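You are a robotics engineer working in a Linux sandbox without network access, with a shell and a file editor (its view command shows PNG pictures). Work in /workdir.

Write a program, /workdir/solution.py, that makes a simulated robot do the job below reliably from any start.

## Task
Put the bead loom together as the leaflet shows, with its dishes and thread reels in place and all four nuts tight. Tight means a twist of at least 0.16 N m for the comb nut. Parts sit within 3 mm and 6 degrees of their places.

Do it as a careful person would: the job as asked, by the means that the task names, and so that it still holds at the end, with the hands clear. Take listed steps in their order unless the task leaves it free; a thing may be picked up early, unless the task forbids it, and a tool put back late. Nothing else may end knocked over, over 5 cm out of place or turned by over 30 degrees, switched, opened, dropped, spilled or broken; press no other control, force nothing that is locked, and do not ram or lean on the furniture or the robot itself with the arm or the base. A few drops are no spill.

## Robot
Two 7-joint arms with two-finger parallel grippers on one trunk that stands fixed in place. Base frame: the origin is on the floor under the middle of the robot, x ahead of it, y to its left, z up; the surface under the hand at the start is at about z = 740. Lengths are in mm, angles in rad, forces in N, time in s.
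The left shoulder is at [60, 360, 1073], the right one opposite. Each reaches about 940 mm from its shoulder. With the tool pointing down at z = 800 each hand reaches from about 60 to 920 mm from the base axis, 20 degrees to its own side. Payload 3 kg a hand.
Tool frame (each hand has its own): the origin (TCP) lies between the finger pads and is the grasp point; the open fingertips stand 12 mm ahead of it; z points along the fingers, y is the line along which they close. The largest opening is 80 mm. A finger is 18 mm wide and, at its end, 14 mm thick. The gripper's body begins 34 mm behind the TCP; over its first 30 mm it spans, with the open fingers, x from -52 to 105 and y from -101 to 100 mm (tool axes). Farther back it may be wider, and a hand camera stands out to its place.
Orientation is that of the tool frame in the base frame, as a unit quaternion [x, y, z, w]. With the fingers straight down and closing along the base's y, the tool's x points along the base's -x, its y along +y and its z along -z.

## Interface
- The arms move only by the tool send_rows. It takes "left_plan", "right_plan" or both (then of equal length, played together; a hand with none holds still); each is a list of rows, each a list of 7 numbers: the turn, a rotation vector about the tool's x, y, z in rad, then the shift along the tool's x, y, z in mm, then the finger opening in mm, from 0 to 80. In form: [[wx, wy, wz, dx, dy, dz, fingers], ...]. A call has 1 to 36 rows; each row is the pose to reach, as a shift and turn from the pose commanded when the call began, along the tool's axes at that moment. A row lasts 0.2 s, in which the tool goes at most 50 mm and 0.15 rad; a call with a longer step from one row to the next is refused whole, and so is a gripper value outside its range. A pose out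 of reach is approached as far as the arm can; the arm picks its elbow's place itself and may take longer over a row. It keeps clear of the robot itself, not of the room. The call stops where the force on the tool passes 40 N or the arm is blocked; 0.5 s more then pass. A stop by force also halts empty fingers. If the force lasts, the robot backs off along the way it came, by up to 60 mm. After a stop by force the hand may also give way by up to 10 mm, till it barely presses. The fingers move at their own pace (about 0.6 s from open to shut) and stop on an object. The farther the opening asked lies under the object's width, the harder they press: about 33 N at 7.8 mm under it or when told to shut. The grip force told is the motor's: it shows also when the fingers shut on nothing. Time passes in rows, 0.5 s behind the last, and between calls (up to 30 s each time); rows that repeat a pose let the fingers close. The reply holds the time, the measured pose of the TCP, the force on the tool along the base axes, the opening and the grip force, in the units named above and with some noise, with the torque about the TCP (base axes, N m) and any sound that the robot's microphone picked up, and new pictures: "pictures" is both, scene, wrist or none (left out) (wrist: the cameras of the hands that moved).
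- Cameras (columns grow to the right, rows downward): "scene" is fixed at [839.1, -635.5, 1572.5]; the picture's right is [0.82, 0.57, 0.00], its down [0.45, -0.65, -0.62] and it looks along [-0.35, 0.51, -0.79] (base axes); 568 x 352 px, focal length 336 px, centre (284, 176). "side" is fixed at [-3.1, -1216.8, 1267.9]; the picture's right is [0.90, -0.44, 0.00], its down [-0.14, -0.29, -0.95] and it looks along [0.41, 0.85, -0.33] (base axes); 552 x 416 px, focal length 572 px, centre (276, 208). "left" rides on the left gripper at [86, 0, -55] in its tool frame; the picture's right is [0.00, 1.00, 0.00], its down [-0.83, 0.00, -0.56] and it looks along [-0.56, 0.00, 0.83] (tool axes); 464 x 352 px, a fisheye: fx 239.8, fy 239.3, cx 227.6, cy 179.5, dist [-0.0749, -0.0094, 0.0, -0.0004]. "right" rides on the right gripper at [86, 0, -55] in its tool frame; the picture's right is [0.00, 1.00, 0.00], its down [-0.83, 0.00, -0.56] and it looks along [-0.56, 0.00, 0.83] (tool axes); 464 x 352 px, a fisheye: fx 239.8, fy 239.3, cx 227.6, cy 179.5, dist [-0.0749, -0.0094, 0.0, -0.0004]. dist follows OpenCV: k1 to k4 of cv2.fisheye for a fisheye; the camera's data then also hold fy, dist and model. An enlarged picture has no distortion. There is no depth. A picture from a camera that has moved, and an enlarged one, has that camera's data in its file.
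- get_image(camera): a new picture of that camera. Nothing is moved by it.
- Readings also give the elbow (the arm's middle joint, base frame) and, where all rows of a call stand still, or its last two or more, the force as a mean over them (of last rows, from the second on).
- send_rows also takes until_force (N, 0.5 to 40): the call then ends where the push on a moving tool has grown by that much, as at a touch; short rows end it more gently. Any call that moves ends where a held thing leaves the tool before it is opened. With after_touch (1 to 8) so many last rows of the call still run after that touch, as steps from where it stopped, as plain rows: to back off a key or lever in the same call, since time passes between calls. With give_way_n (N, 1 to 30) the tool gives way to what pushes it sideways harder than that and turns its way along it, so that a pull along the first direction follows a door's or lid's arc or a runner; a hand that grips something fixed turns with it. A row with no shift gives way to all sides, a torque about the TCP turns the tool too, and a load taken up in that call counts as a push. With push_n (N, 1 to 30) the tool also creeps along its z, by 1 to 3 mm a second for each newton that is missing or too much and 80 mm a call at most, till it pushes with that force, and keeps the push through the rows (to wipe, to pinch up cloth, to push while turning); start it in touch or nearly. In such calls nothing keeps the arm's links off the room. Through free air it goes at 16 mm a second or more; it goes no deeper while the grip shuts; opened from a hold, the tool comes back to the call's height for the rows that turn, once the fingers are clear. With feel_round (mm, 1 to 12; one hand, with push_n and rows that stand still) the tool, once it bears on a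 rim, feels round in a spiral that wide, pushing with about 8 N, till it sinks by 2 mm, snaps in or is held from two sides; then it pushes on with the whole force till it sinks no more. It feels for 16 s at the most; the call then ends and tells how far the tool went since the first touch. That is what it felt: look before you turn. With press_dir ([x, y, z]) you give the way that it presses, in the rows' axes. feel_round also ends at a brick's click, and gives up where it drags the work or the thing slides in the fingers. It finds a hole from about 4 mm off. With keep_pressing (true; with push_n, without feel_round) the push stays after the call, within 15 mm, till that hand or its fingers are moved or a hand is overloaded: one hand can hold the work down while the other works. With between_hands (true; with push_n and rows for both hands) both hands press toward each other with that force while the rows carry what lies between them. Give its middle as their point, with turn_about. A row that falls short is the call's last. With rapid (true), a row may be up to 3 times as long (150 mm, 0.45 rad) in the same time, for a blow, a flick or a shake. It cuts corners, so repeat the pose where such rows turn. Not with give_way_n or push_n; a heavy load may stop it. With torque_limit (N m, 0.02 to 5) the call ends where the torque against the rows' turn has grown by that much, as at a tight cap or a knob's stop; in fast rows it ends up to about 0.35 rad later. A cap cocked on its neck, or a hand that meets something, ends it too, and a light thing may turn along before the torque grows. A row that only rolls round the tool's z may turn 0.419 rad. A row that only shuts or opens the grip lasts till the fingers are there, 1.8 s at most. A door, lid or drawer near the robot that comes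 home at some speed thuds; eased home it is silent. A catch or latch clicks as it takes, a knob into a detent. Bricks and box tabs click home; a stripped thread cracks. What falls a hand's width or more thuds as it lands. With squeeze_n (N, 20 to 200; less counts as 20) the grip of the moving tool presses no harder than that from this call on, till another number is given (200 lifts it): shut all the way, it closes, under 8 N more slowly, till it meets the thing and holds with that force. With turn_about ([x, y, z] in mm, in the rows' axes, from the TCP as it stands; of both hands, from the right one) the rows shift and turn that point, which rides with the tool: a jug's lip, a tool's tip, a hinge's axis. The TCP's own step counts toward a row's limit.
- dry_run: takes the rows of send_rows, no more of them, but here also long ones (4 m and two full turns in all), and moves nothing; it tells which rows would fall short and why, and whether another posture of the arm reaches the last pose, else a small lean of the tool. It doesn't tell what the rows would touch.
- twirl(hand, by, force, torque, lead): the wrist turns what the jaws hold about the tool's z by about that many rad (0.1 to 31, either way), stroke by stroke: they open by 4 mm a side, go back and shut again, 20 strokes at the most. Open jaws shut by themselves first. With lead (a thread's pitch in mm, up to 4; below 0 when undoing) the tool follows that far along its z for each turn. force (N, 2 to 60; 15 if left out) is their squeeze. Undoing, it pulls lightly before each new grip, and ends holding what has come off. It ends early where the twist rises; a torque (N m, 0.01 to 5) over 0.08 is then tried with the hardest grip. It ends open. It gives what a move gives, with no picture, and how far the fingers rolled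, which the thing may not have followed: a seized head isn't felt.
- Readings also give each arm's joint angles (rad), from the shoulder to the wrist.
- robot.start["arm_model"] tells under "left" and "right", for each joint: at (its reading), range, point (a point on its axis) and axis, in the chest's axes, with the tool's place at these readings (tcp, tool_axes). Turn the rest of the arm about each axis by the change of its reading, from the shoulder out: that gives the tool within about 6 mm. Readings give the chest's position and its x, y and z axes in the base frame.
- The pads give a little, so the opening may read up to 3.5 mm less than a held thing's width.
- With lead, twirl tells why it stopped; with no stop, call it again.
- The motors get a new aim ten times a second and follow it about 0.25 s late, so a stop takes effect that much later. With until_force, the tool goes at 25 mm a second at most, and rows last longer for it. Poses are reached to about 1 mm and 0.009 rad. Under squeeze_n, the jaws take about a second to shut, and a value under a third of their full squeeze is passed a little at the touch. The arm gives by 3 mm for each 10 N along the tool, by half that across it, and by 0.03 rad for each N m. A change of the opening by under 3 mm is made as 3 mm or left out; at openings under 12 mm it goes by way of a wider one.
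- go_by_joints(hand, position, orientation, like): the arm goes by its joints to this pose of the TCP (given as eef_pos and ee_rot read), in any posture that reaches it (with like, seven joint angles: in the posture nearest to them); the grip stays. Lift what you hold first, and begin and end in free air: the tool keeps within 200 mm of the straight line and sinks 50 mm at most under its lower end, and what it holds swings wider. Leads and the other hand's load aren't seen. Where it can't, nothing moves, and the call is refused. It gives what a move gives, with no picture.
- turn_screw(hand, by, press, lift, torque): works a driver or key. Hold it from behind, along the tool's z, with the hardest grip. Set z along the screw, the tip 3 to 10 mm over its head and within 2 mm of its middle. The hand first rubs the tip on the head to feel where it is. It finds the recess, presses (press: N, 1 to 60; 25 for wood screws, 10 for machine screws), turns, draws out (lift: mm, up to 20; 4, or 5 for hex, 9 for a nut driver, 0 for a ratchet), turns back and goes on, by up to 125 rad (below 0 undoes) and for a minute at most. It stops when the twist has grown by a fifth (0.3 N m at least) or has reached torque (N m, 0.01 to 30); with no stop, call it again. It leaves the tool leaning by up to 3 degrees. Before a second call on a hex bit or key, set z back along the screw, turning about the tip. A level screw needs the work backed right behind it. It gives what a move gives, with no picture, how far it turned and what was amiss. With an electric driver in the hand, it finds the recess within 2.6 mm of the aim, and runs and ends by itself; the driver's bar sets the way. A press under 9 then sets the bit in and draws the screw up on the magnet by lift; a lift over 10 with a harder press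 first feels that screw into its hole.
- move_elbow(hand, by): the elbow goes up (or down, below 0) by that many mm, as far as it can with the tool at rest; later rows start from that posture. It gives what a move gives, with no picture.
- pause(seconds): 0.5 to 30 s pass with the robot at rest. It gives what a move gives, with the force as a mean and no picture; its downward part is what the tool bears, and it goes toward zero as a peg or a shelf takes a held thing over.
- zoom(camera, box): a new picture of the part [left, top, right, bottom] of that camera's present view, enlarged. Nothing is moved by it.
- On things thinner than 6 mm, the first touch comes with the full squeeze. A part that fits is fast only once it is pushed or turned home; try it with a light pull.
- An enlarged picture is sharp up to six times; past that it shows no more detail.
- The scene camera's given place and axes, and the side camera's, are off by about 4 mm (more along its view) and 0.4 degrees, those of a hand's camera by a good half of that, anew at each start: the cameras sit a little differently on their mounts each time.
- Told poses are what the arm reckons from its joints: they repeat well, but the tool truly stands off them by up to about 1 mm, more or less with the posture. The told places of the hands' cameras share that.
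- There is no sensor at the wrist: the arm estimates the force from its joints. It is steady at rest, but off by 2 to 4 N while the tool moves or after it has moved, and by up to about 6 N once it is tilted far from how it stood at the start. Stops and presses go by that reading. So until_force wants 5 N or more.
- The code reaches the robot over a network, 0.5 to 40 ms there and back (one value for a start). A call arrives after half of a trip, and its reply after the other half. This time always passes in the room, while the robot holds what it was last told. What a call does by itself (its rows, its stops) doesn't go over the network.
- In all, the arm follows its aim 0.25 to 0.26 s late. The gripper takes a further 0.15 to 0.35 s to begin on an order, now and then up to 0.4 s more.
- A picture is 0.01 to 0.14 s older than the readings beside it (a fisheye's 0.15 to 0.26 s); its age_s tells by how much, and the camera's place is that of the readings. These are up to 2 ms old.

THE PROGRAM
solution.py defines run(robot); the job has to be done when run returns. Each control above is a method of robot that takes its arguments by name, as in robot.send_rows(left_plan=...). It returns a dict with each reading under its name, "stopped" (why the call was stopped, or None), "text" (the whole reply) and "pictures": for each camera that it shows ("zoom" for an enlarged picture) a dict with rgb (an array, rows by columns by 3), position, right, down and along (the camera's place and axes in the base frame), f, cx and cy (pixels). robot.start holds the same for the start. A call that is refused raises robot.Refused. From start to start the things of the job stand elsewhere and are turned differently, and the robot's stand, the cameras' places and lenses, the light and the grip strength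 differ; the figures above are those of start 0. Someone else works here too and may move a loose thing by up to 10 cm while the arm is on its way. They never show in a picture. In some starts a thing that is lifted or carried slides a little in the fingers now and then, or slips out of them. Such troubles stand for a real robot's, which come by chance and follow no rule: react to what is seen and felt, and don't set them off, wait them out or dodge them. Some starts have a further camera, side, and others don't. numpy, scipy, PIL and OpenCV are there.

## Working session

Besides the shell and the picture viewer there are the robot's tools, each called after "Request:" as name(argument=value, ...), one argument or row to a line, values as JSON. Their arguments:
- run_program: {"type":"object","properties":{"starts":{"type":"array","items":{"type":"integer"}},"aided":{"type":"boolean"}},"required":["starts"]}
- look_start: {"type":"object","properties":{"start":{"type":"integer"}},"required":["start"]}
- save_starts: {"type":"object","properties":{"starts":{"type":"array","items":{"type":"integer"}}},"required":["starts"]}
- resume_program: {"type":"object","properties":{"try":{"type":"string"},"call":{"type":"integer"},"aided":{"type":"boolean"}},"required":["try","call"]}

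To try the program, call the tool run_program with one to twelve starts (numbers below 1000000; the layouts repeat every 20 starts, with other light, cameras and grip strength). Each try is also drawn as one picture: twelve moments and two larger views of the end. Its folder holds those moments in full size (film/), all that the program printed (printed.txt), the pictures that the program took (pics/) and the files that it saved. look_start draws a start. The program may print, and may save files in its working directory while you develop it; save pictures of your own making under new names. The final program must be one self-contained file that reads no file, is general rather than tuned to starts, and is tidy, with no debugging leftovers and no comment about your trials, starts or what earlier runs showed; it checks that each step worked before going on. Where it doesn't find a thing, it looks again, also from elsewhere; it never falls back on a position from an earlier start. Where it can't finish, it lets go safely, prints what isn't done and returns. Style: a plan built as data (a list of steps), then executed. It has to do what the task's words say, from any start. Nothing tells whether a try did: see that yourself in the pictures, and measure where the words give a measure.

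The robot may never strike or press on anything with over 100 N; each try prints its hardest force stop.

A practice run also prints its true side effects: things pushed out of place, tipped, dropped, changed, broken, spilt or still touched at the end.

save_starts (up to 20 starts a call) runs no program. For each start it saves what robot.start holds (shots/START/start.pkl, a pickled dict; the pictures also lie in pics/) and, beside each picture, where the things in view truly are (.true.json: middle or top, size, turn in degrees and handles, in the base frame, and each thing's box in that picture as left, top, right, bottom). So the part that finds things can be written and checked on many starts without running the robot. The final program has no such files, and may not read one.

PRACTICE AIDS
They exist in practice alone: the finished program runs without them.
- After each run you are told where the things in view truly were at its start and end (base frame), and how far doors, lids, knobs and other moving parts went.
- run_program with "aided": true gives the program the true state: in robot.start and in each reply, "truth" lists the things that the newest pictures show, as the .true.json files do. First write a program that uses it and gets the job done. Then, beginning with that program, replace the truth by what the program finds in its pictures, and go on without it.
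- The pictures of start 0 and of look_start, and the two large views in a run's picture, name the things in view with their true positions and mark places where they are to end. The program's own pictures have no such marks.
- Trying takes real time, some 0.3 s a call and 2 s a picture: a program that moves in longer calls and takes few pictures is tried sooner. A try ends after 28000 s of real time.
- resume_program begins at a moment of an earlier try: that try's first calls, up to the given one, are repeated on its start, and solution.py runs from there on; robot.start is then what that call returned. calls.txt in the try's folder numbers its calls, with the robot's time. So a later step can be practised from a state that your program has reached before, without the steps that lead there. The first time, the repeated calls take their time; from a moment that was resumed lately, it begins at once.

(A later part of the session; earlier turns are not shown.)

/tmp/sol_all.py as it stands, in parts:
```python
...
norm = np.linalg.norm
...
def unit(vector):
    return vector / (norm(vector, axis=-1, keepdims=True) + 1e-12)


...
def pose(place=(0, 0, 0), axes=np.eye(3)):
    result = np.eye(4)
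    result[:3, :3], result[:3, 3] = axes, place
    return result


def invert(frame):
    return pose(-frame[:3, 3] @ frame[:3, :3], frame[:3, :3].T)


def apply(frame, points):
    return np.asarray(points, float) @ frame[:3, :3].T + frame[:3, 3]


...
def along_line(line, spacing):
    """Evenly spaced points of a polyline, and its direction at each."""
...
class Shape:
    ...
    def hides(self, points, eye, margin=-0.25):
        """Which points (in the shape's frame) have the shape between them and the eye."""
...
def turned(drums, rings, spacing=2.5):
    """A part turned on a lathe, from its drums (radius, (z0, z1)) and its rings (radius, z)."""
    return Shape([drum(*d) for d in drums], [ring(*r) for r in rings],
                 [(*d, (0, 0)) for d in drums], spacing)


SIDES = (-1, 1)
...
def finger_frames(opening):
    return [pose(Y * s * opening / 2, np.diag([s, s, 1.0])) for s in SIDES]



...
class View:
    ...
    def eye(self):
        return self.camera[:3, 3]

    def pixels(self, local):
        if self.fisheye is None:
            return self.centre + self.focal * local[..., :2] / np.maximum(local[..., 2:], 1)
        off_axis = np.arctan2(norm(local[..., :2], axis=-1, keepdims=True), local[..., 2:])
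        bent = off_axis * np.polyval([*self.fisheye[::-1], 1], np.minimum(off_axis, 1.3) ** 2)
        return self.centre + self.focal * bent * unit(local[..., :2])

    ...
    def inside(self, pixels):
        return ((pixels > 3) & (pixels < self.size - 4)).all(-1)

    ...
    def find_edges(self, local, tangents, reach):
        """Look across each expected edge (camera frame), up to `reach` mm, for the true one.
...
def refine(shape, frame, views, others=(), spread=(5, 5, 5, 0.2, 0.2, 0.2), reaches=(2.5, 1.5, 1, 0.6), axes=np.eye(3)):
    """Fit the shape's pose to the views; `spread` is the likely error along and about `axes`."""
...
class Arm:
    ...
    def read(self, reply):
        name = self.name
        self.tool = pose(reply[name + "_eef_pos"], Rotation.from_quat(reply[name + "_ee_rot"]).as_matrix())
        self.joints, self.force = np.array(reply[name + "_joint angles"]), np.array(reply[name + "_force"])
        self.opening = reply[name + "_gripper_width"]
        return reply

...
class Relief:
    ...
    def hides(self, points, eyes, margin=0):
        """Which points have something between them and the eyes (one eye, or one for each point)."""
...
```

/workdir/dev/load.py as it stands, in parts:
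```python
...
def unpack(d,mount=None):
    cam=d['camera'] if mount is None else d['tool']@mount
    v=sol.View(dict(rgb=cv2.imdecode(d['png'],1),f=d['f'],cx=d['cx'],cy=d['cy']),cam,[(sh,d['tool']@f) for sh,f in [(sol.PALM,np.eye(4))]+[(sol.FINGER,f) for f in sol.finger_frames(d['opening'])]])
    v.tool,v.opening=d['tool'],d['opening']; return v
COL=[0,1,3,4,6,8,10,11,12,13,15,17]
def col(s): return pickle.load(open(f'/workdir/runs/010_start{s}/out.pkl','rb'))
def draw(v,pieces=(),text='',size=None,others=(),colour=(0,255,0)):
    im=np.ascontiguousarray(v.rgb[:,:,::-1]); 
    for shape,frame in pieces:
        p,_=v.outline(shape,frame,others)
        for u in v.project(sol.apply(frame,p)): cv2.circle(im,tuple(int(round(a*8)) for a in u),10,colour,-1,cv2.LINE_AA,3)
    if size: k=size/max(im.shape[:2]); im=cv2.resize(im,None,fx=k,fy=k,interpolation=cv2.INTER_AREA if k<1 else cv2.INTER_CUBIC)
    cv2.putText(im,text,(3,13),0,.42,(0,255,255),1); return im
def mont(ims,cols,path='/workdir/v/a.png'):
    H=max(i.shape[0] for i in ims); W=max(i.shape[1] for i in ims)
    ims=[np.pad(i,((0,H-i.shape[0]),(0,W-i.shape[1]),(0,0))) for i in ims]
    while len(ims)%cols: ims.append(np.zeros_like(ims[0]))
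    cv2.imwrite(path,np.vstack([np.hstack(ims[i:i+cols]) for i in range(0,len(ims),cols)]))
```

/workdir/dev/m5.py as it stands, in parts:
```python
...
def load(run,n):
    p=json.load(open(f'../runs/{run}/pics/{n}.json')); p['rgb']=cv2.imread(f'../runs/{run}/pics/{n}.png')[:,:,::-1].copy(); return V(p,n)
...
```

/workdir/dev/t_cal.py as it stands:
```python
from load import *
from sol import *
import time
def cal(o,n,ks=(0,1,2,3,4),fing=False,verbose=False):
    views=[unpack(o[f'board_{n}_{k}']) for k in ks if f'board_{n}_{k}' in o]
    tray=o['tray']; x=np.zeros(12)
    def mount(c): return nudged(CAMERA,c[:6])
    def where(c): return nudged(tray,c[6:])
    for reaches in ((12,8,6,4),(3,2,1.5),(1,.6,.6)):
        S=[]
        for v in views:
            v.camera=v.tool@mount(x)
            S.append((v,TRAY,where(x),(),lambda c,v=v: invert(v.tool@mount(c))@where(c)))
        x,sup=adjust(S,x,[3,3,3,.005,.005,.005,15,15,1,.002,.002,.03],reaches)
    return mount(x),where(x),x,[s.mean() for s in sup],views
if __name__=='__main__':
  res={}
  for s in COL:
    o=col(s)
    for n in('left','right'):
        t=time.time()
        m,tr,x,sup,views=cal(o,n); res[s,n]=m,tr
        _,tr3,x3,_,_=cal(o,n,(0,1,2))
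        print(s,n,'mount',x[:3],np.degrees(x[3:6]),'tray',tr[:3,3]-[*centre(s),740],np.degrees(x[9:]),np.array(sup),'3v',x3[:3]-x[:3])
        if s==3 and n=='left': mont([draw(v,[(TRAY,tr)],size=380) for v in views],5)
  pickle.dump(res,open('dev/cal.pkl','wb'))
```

View /workdir/v/a.png

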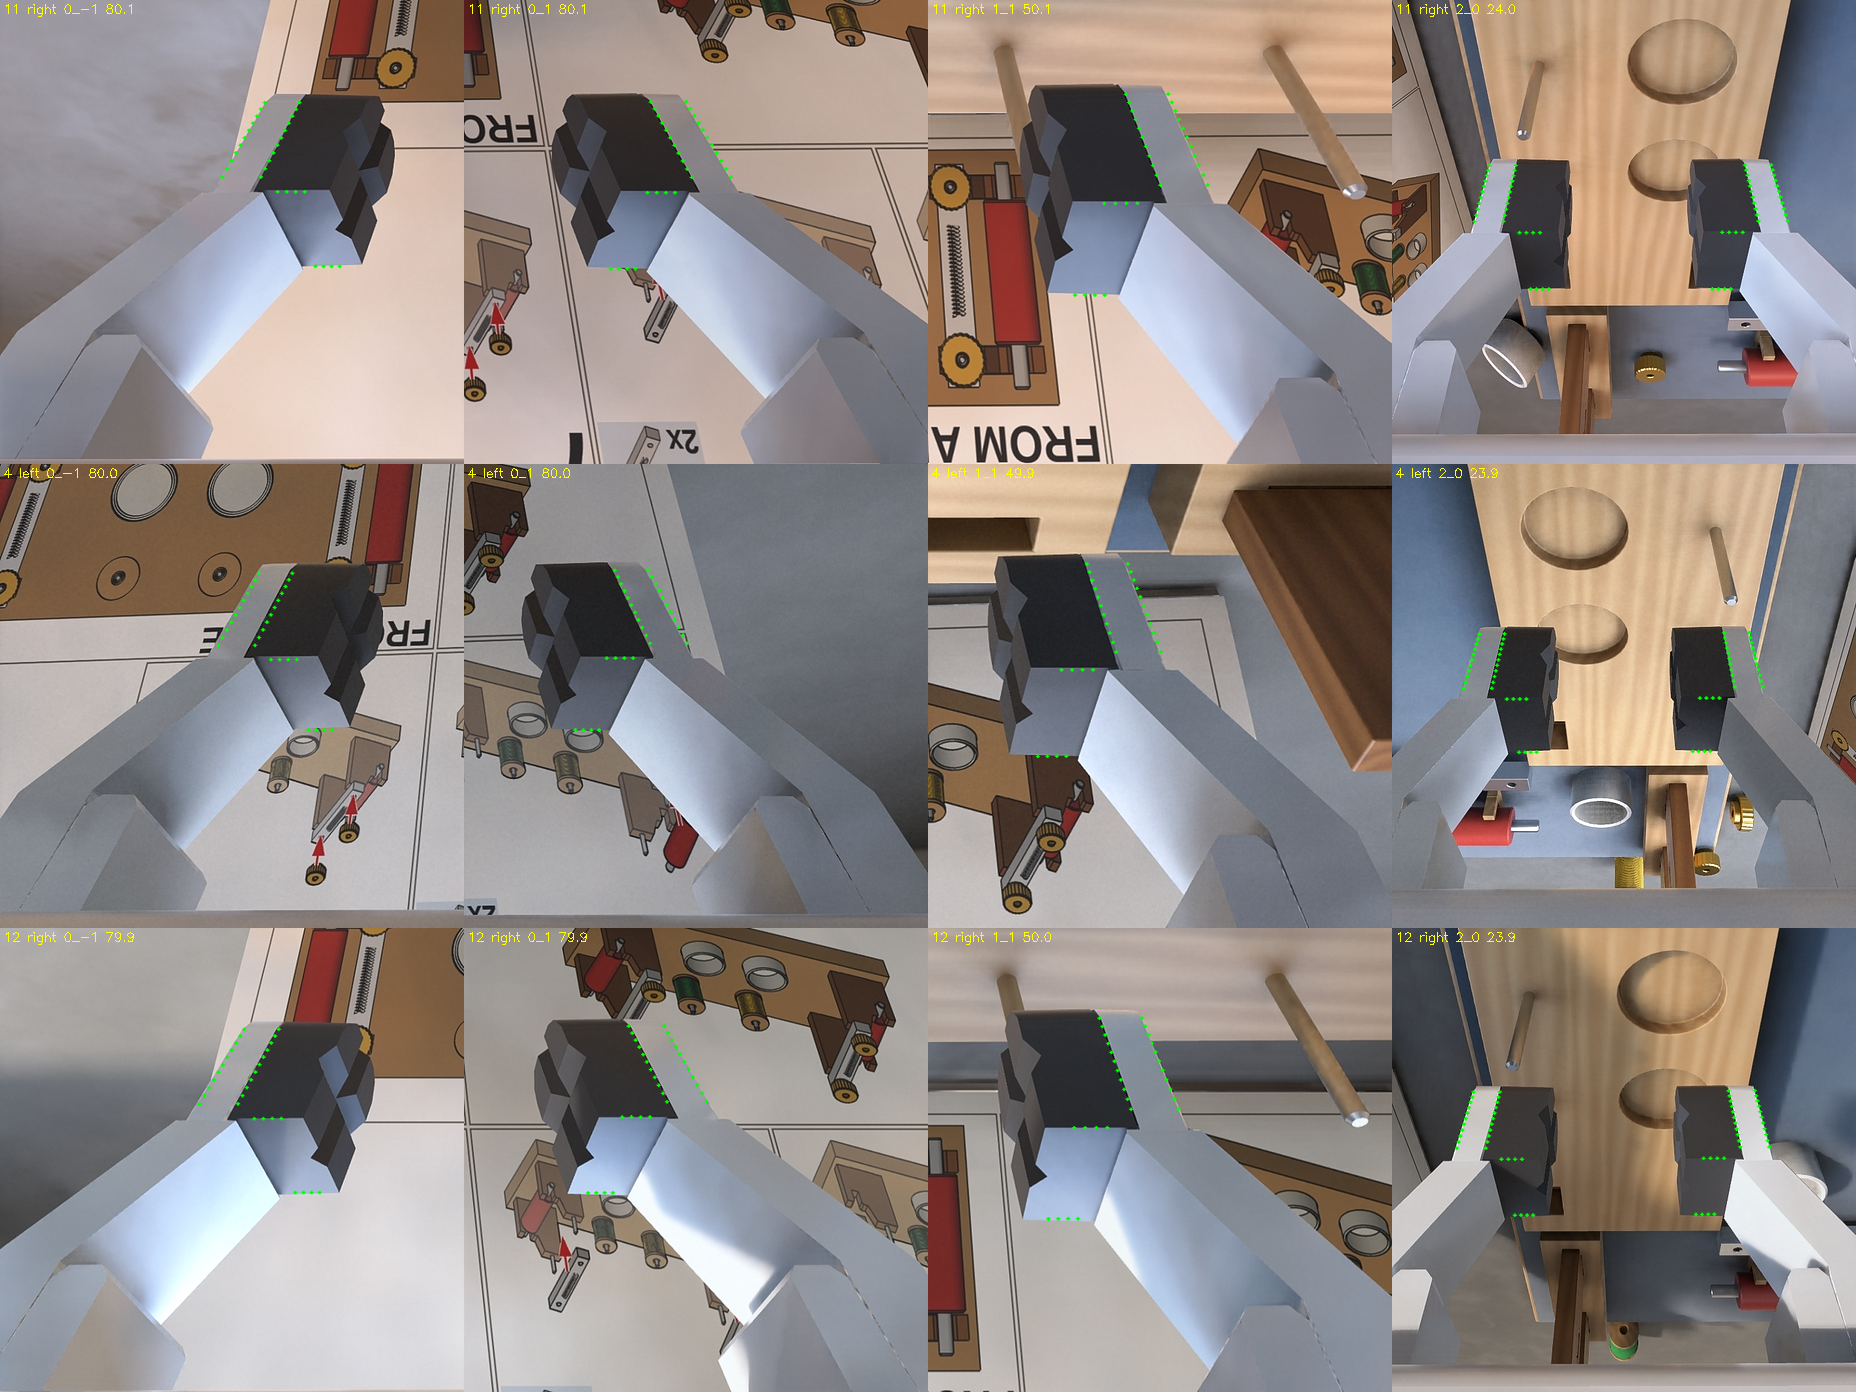

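```bash
cd /workdir/dev && cat > t_fing2.py <<'E'
from t_cal import *
res=pickle.load(open('dev/cal.pkl','rb'))
def L(a,b): return along_line(np.array([a,b],float),0.7)
lines={'A':(lambda d:L((8.75,3,-5.5+d),(8.75,8,-5.5+d))),'B':(lambda d:L((-8.75,2.5,-5.5+d),(-8.75,7,-5.5+d))),'C':(lambda d:L((8.75,3,10.5+d),(8.75,13,10.5+d))),
 'D':(lambda d:L((8.75,9.5+d,-4),(8.75,9.5+d,8))),'E':(lambda d:L((8.75,14.4+d,-4),(8.75,14.4+d,8))),'D0':(lambda d:L((8.75,9.5+d,-4),(8.75,9.5+d,0))),'D1':(lambda d:L((8.75,9.5+d,4),(8.75,9.5+d,8))),'E0':(lambda d:L((8.75,14.4+d,-4),(8.75,14.4+d,0))),'E1':(lambda d:L((8.75,14.4+d,4),(8.75,14.4+d,8)))}
R={}
for s in COL:
  if s==1: continue
  o=col(s)
  for n in('left','right'):
    m,tr=res[s,n]
    for key in ('0_-1','0_1','1_-1','1_1','2_0'):
        v=unpack(o[f'finger_{n}_{key}'],m)
        for side,f in zip(SIDES,finger_frames(v.opening)):
            if key[-2:]!='_0' and int(key[2:])!=side: continue
            F=invert(m)@f
            for k,fn in lines.items():
                p,t=fn(0); at,ac,sc,cl=v.find_edges(apply(F,p),t@F[:3,:3].T,1.0)
                m0=((v.pixels(apply(F,p))-at)*ac).sum(1); m1=((v.pixels(apply(F,fn(1)[0]))-at)*ac).sum(1)
                if cl.mean()>.5: R.setdefault((k,key[0]),[]).append(np.median(-m0/(m1-m0)))
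for k in sorted(R): a=np.array(R[k]); print(k,len(a),np.median(a).round(2),(1.48*np.median(abs(a-np.median(a)))).round(2))
E
python3 t_fing2.py | paste - - -
cat > t_show.py <<'E'
from t_cal import *
res=pickle.load(open('dev/cal.pkl','rb'))
ims=[]
for s,kind in ((0,'dish'),(11,'dish'),(11,'reel'),(15,'nut')):
    o=col(s)
    for i,t in enumerate(o['truth']):
        if kind in t['name'] and (kind!='nut' or t['centre'][1]<0):
            for k in range(3):
                d=o[f'thing_{i}_{k}']; ims.append(draw(unpack(d),text=f"{s} {t['name']} {t['tilt']} {t['size']}",size=300))
mont(ims,6)
E
python3 t_show.py
```

```text
('A', '0') 44 -0.03 0.42	('A', '1') 44 -0.03 0.43	('A', '2') 41 -0.06 0.39
('B', '0') 44 -0.08 0.35	('B', '1') 44 -0.05 0.32	('B', '2') 38 -0.07 0.35
('C', '0') 22 -0.73 0.18	('C', '1') 18 -0.77 0.19	('C', '2') 17 -0.85 0.22
('D', '0') 23 -0.09 0.2	('D', '1') 22 -0.06 0.18	('D', '2') 25 -0.07 0.19
('D0', '0') 25 -0.08 0.18	('D0', '1') 32 0.02 0.2	('D0', '2') 44 0.03 0.24
('D1', '0') 40 -0.07 0.21	('D1', '1') 24 -0.07 0.21	('D1', '2') 23 -0.08 0.15
('E', '0') 23 -0.04 0.2	('E', '1') 22 -0.1 0.22	('E', '2') 41 -0.06 0.16
('E0', '0') 22 -0.01 0.15	('E0', '1') 22 -0.04 0.28	('E0', '2') 22 -0.12 0.2
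('E1', '0') 26 -0.07 0.17	('E1', '1') 34 -0.07 0.18	('E1', '2') 44 -0.09 0.2
```

View /workdir/v/a.png

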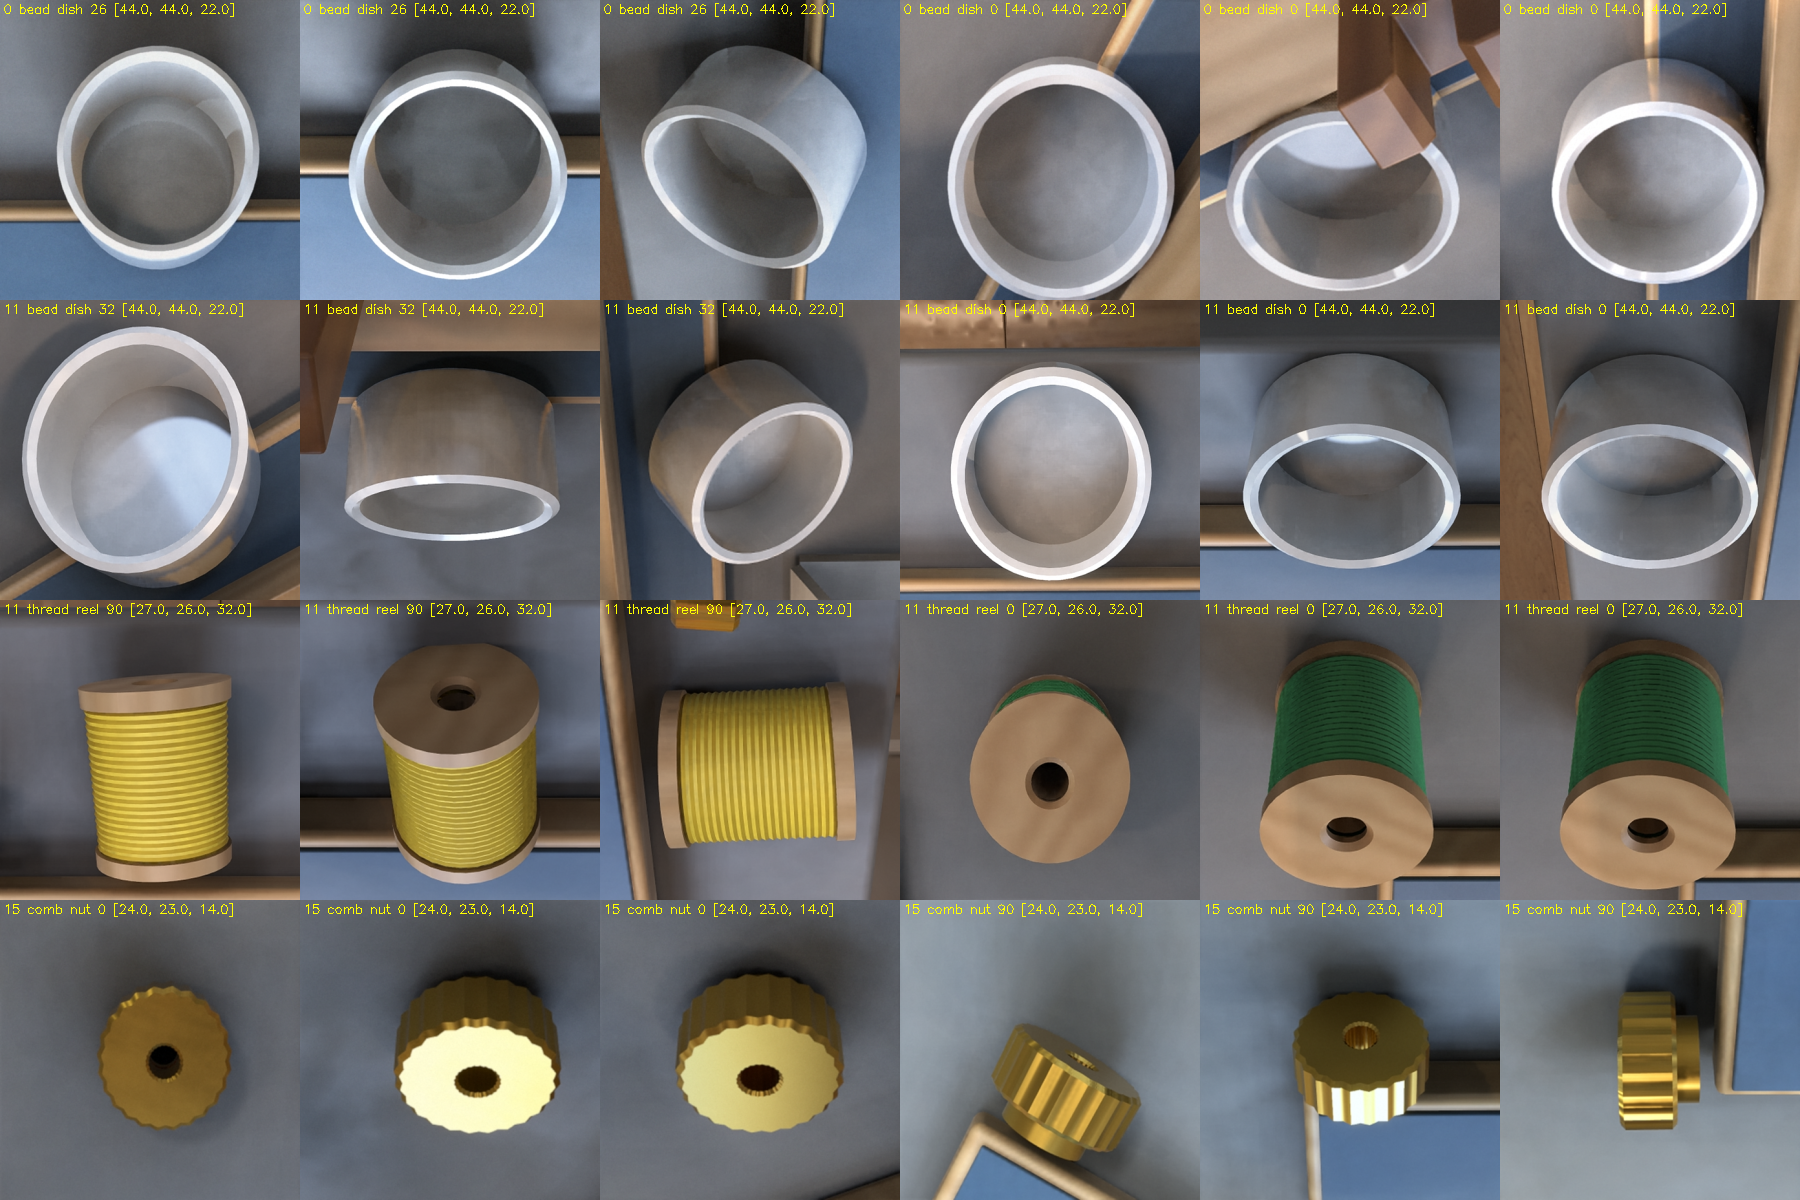

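```bash
cd /workdir/dev && cat > t_dims.py <<'E'
from t_cal import *
res=pickle.load(open('dev/cal.pkl','rb'))
SPEC={'dish':([(22,(-11,11))],[(22,11),(19,11),(21.8,-10.5)]),
 'reel':([(13,(-16,-13)),(12.2,(-13,13)),(13,(13,16))],[(13,16),(13,13),(13,-13),(13,-16),(4.1,16)]),
 'nut':([(11.7,(-3,7)),(7.5,(-7,-3))],[(11.4,6.8),(11.4,-3),(3.1,7)])}
for kind,(drums,rings) in SPEC.items():
    shape=turned(drums,rings); data=[]
    for s in COL:
        if s in(1,17,10): continue
        o=col(s)
        for i,t in enumerate(o['truth']):
            if kind in t['name'] and t['tilt']==0 and f'thing_{i}_2' in o:
                ds=[o[f'thing_{i}_{k}'] for k in range(3)]; vs=[unpack(d,res[s,d['arm']][0]) for d in ds]
                f=refine(shape,pose(t['centre']),vs,spread=(2,2,.05,.001,.001,.001))
                data.append((vs,f.frame,f.share))
    print(kind,len(data),np.median([d[2] for d in data]))
    def solve(fn,name,n):
        A=[];b=[];cls=[]
        for vs,F,sh in data:
            for v in vs:
                B=invert(v.camera)@F; eye=apply(invert(F),v.eye)
                p,t=fn(np.zeros(n),eye); ok=~shape.hides(p,eye,-.6)&v.inside(v.pixels(apply(B,p)))
                if ok.sum()<3: continue
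                at,ac,sc,cl=v.find_edges(apply(B,p[ok]),t[ok]@B[:3,:3].T,1.2)
                m=lambda d:((v.pixels(apply(B,fn(d,eye)[0][ok]))-at)*ac).sum(1)/sc
                m0=m(np.zeros(n)); J=np.stack([m(e)-m0 for e in np.eye(n)],1); g=cl>.5
                A.append(J[g]);b.append(-m0[g]);cls.append(cl)
        A=np.vstack(A);b=np.concatenate(b);x=np.zeros(n)
        for _ in range(20):
            w=1/(1+((A@x-b)/.3)**2)**2; x=np.linalg.solve(A.T@(A*w[:,None])+np.eye(n),A.T@(w*b))
        print('  ',name,x,'mad',np.median(abs(A@x-b)).round(2),'clear',np.concatenate(cls).mean().round(2))
    for r,z in rings:
        def fn(d,eye):
            a=np.arange(40)*np.pi/20; return np.c_[(r+d[0])*np.cos(a),(r+d[0])*np.sin(a),0*a+z+d[1]],np.c_[-np.sin(a),np.cos(a),0*a]
        solve(fn,('ring',r,z),2)
    for r,zs in drums:
        def fn(d,eye):
            e=unit(eye*[1,1,0]); k=min(r/norm(eye[:2]),.99); z=np.linspace(zs[0]+1,zs[1]-1,6)[:,None]*Z
            return np.vstack([(r+d[0])*(k*e+g*np.sqrt(1-k*k)*np.cross(Z,e))+z for g in SIDES]),np.tile(Z,(12,1))
        solve(fn,('drum',r,zs),1)
E
python3 t_dims.py
```

```text
dish 12 0.8137459711332222
   ('ring', 22, 11) [0.07 0.1 ] mad 0.1 clear 0.99
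   ('ring', 19, 11) [-0.07  0.07] mad 0.11 clear 0.99
   ('ring', 21.8, -10.5) [0.24 0.57] mad 0.13 clear 0.96
   ('drum', 22, (-11, 11)) [0.04] mad 0.09 clear 0.97
reel 15 0.5030856175383621
   ('ring', 13, 16) [0.62 0.51] mad 0.26 clear 0.8
   ('ring', 13, 13) [0.28 0.15] mad 0.33 clear 0.75
   ('ring', 13, -13) [0.08 0.31] mad 0.21 clear 0.94
   ('ring', 13, -16) [ 0.02 -0.06] mad 0.27 clear 0.94
   ('ring', 4.1, 16) [-0.27  0.45] mad 0.32 clear 0.96
   ('drum', 13, (-16, -13)) [-0.02] mad 0.21 clear 0.99
   ('drum', 12.2, (-13, 13)) [0.26] mad 0.34 clear 0.74
   ('drum', 13, (13, 16)) [0.35] mad 0.42 clear 0.8
nut 29 0.7595587530449451
   ('ring', 11.4, 6.8) [-0.04  0.19] mad 0.17 clear 0.99
   ('ring', 11.4, -3) [0.13 0.01] mad 0.22 clear 0.99
   ('ring', 3.1, 7) [ 0.04 -0.03] mad 0.18 clear 1.0
   ('drum', 11.7, (-3, 7)) [0.23] mad 0.29 clear 1.0Traceback (most recent call last):
  File "/workdir/dev/t_dims.py", line 40, in <module>
    solve(fn,('drum',r,zs),1)
    ~~~~~^^^^^^^^^^^^^^^^^^^^
  File "/workdir/dev/t_dims.py", line 28, in solve
    A=np.vstack(A);b=np.concatenate(b);x=np.zeros(n)
    return _nx.concatenate(arrs, 0, dtype=dtype, casting=casting)
           ~~~~~~~~~~~~~~~^^^^^^^^^^^^^^^^^^^^^^^^^^^^^^^^^^^^^^^
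ValueError: need at least one array to concatenate
```

```bash
cd /workdir/dev && python3 - <<'E'
s=open('t_dims.py').read()
i=s.index("SPEC=");j=s.index("for kind,(drums")
s=s[:i]+"SPEC={'reel':([(13.5,(-16,-13)),(12.5,(-13,13)),(13.5,(13,16))],[(13.5,16),(13.5,13),(13.5,-13),(13.5,-16),(4.1,16),(3.1,15)])}\n"+s[j:]
s+="    mont([draw(v,[(shape,F)],str(round(sh,2)),300) for vs,F,sh in data[:6] for v in vs],6)\n"
open('t_dims.py','w').write(s)
E
python3 t_dims.py
```

```text
reel 15 0.64831725908471
   ('ring', 13.5, 16) [0.33 0.34] mad 0.15 clear 1.0
   ('ring', 13.5, 13) [0.29 0.24] mad 0.22 clear 0.9
   ('ring', 13.5, -13) [0.04 0.15] mad 0.22 clear 0.97
   ('ring', 13.5, -16) [0.09 0.03] mad 0.17 clear 0.97
   ('ring', 4.1, 16) [0.02 0.4 ] mad 0.18 clear 0.98Traceback (most recent call last):
  File "/workdir/dev/t_dims.py", line 33, in <module>
    solve(fn,('ring',r,z),2)
    ~~~~~^^^^^^^^^^^^^^^^^^^
  File "/workdir/dev/t_dims.py", line 26, in solve
    A=np.vstack(A);b=np.concatenate(b);x=np.zeros(n)
    return _nx.concatenate(arrs, 0, dtype=dtype, casting=casting)
           ~~~~~~~~~~~~~~~^^^^^^^^^^^^^^^^^^^^^^^^^^^^^^^^^^^^^^^
ValueError: need at least one array to concatenate
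```

View /workdir/v/a.png

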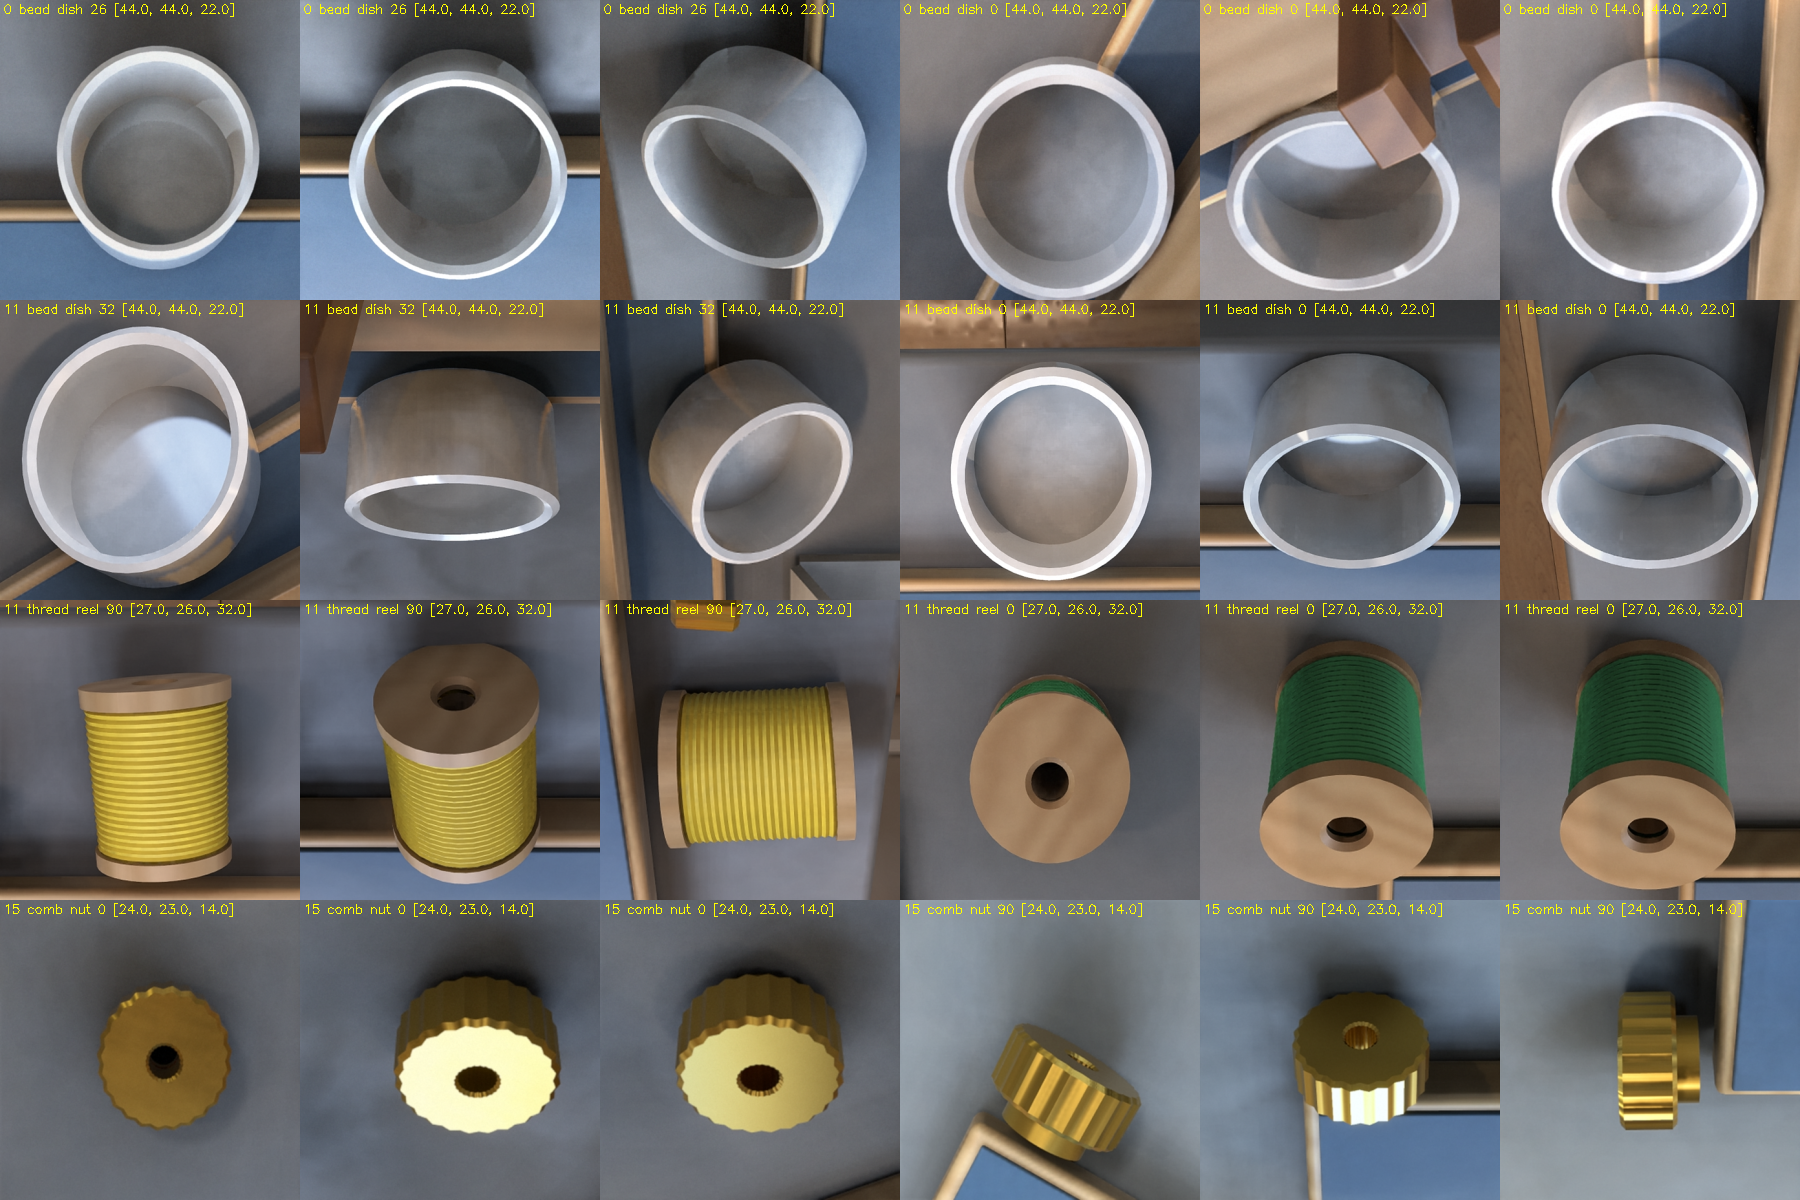

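```bash
cd /workdir/dev && python3 - <<'E'
s=open('t_dims.py').read()
i=s.index("SPEC=");j=s.index("for kind,(drums")
s=s[:i]+"SPEC={'reel':([(13.8,(-16,-13)),(12.7,(-13,13)),(13.8,(13,16.3))],[(13.8,16.3),(13.8,13.2),(13.6,-13),(13.6,-16),(4.1,16.3)])}\n"+s[j:]
s=s.replace("mont([draw(v,[(shape,F)],str(round(sh,2)),300) for vs,F,sh in data[:6] for v in vs],6)","mont([draw(v,[(shape,F)],str(round(sh,2)),400) for vs,F,sh in data[:4] for v in vs[:2]],4)")
open('t_dims.py','w').write(s)
E
rm ../v/a.png; python3 t_dims.py
```

```text
reel 15 0.782862312282812
   ('ring', 13.8, 16.3) [ 0.03 -0.02] mad 0.1 clear 1.0
   ('ring', 13.8, 13.2) [0.07 0.08] mad 0.17 clear 0.99
   ('ring', 13.6, -13) [0.14 0.23] mad 0.2 clear 0.99
   ('ring', 13.6, -16) [0.09 0.08] mad 0.12 clear 0.99
   ('ring', 4.1, 16.3) [0.08 0.06] mad 0.12 clear 0.98
   ('drum', 13.8, (-16, -13)) [-0.04] mad 0.13 clear 1.0
   ('drum', 12.7, (-13, 13)) [0.41] mad 0.14 clear 0.96
   ('drum', 13.8, (13, 16.3)) [-0.06] mad 0.12 clear 1.0
```

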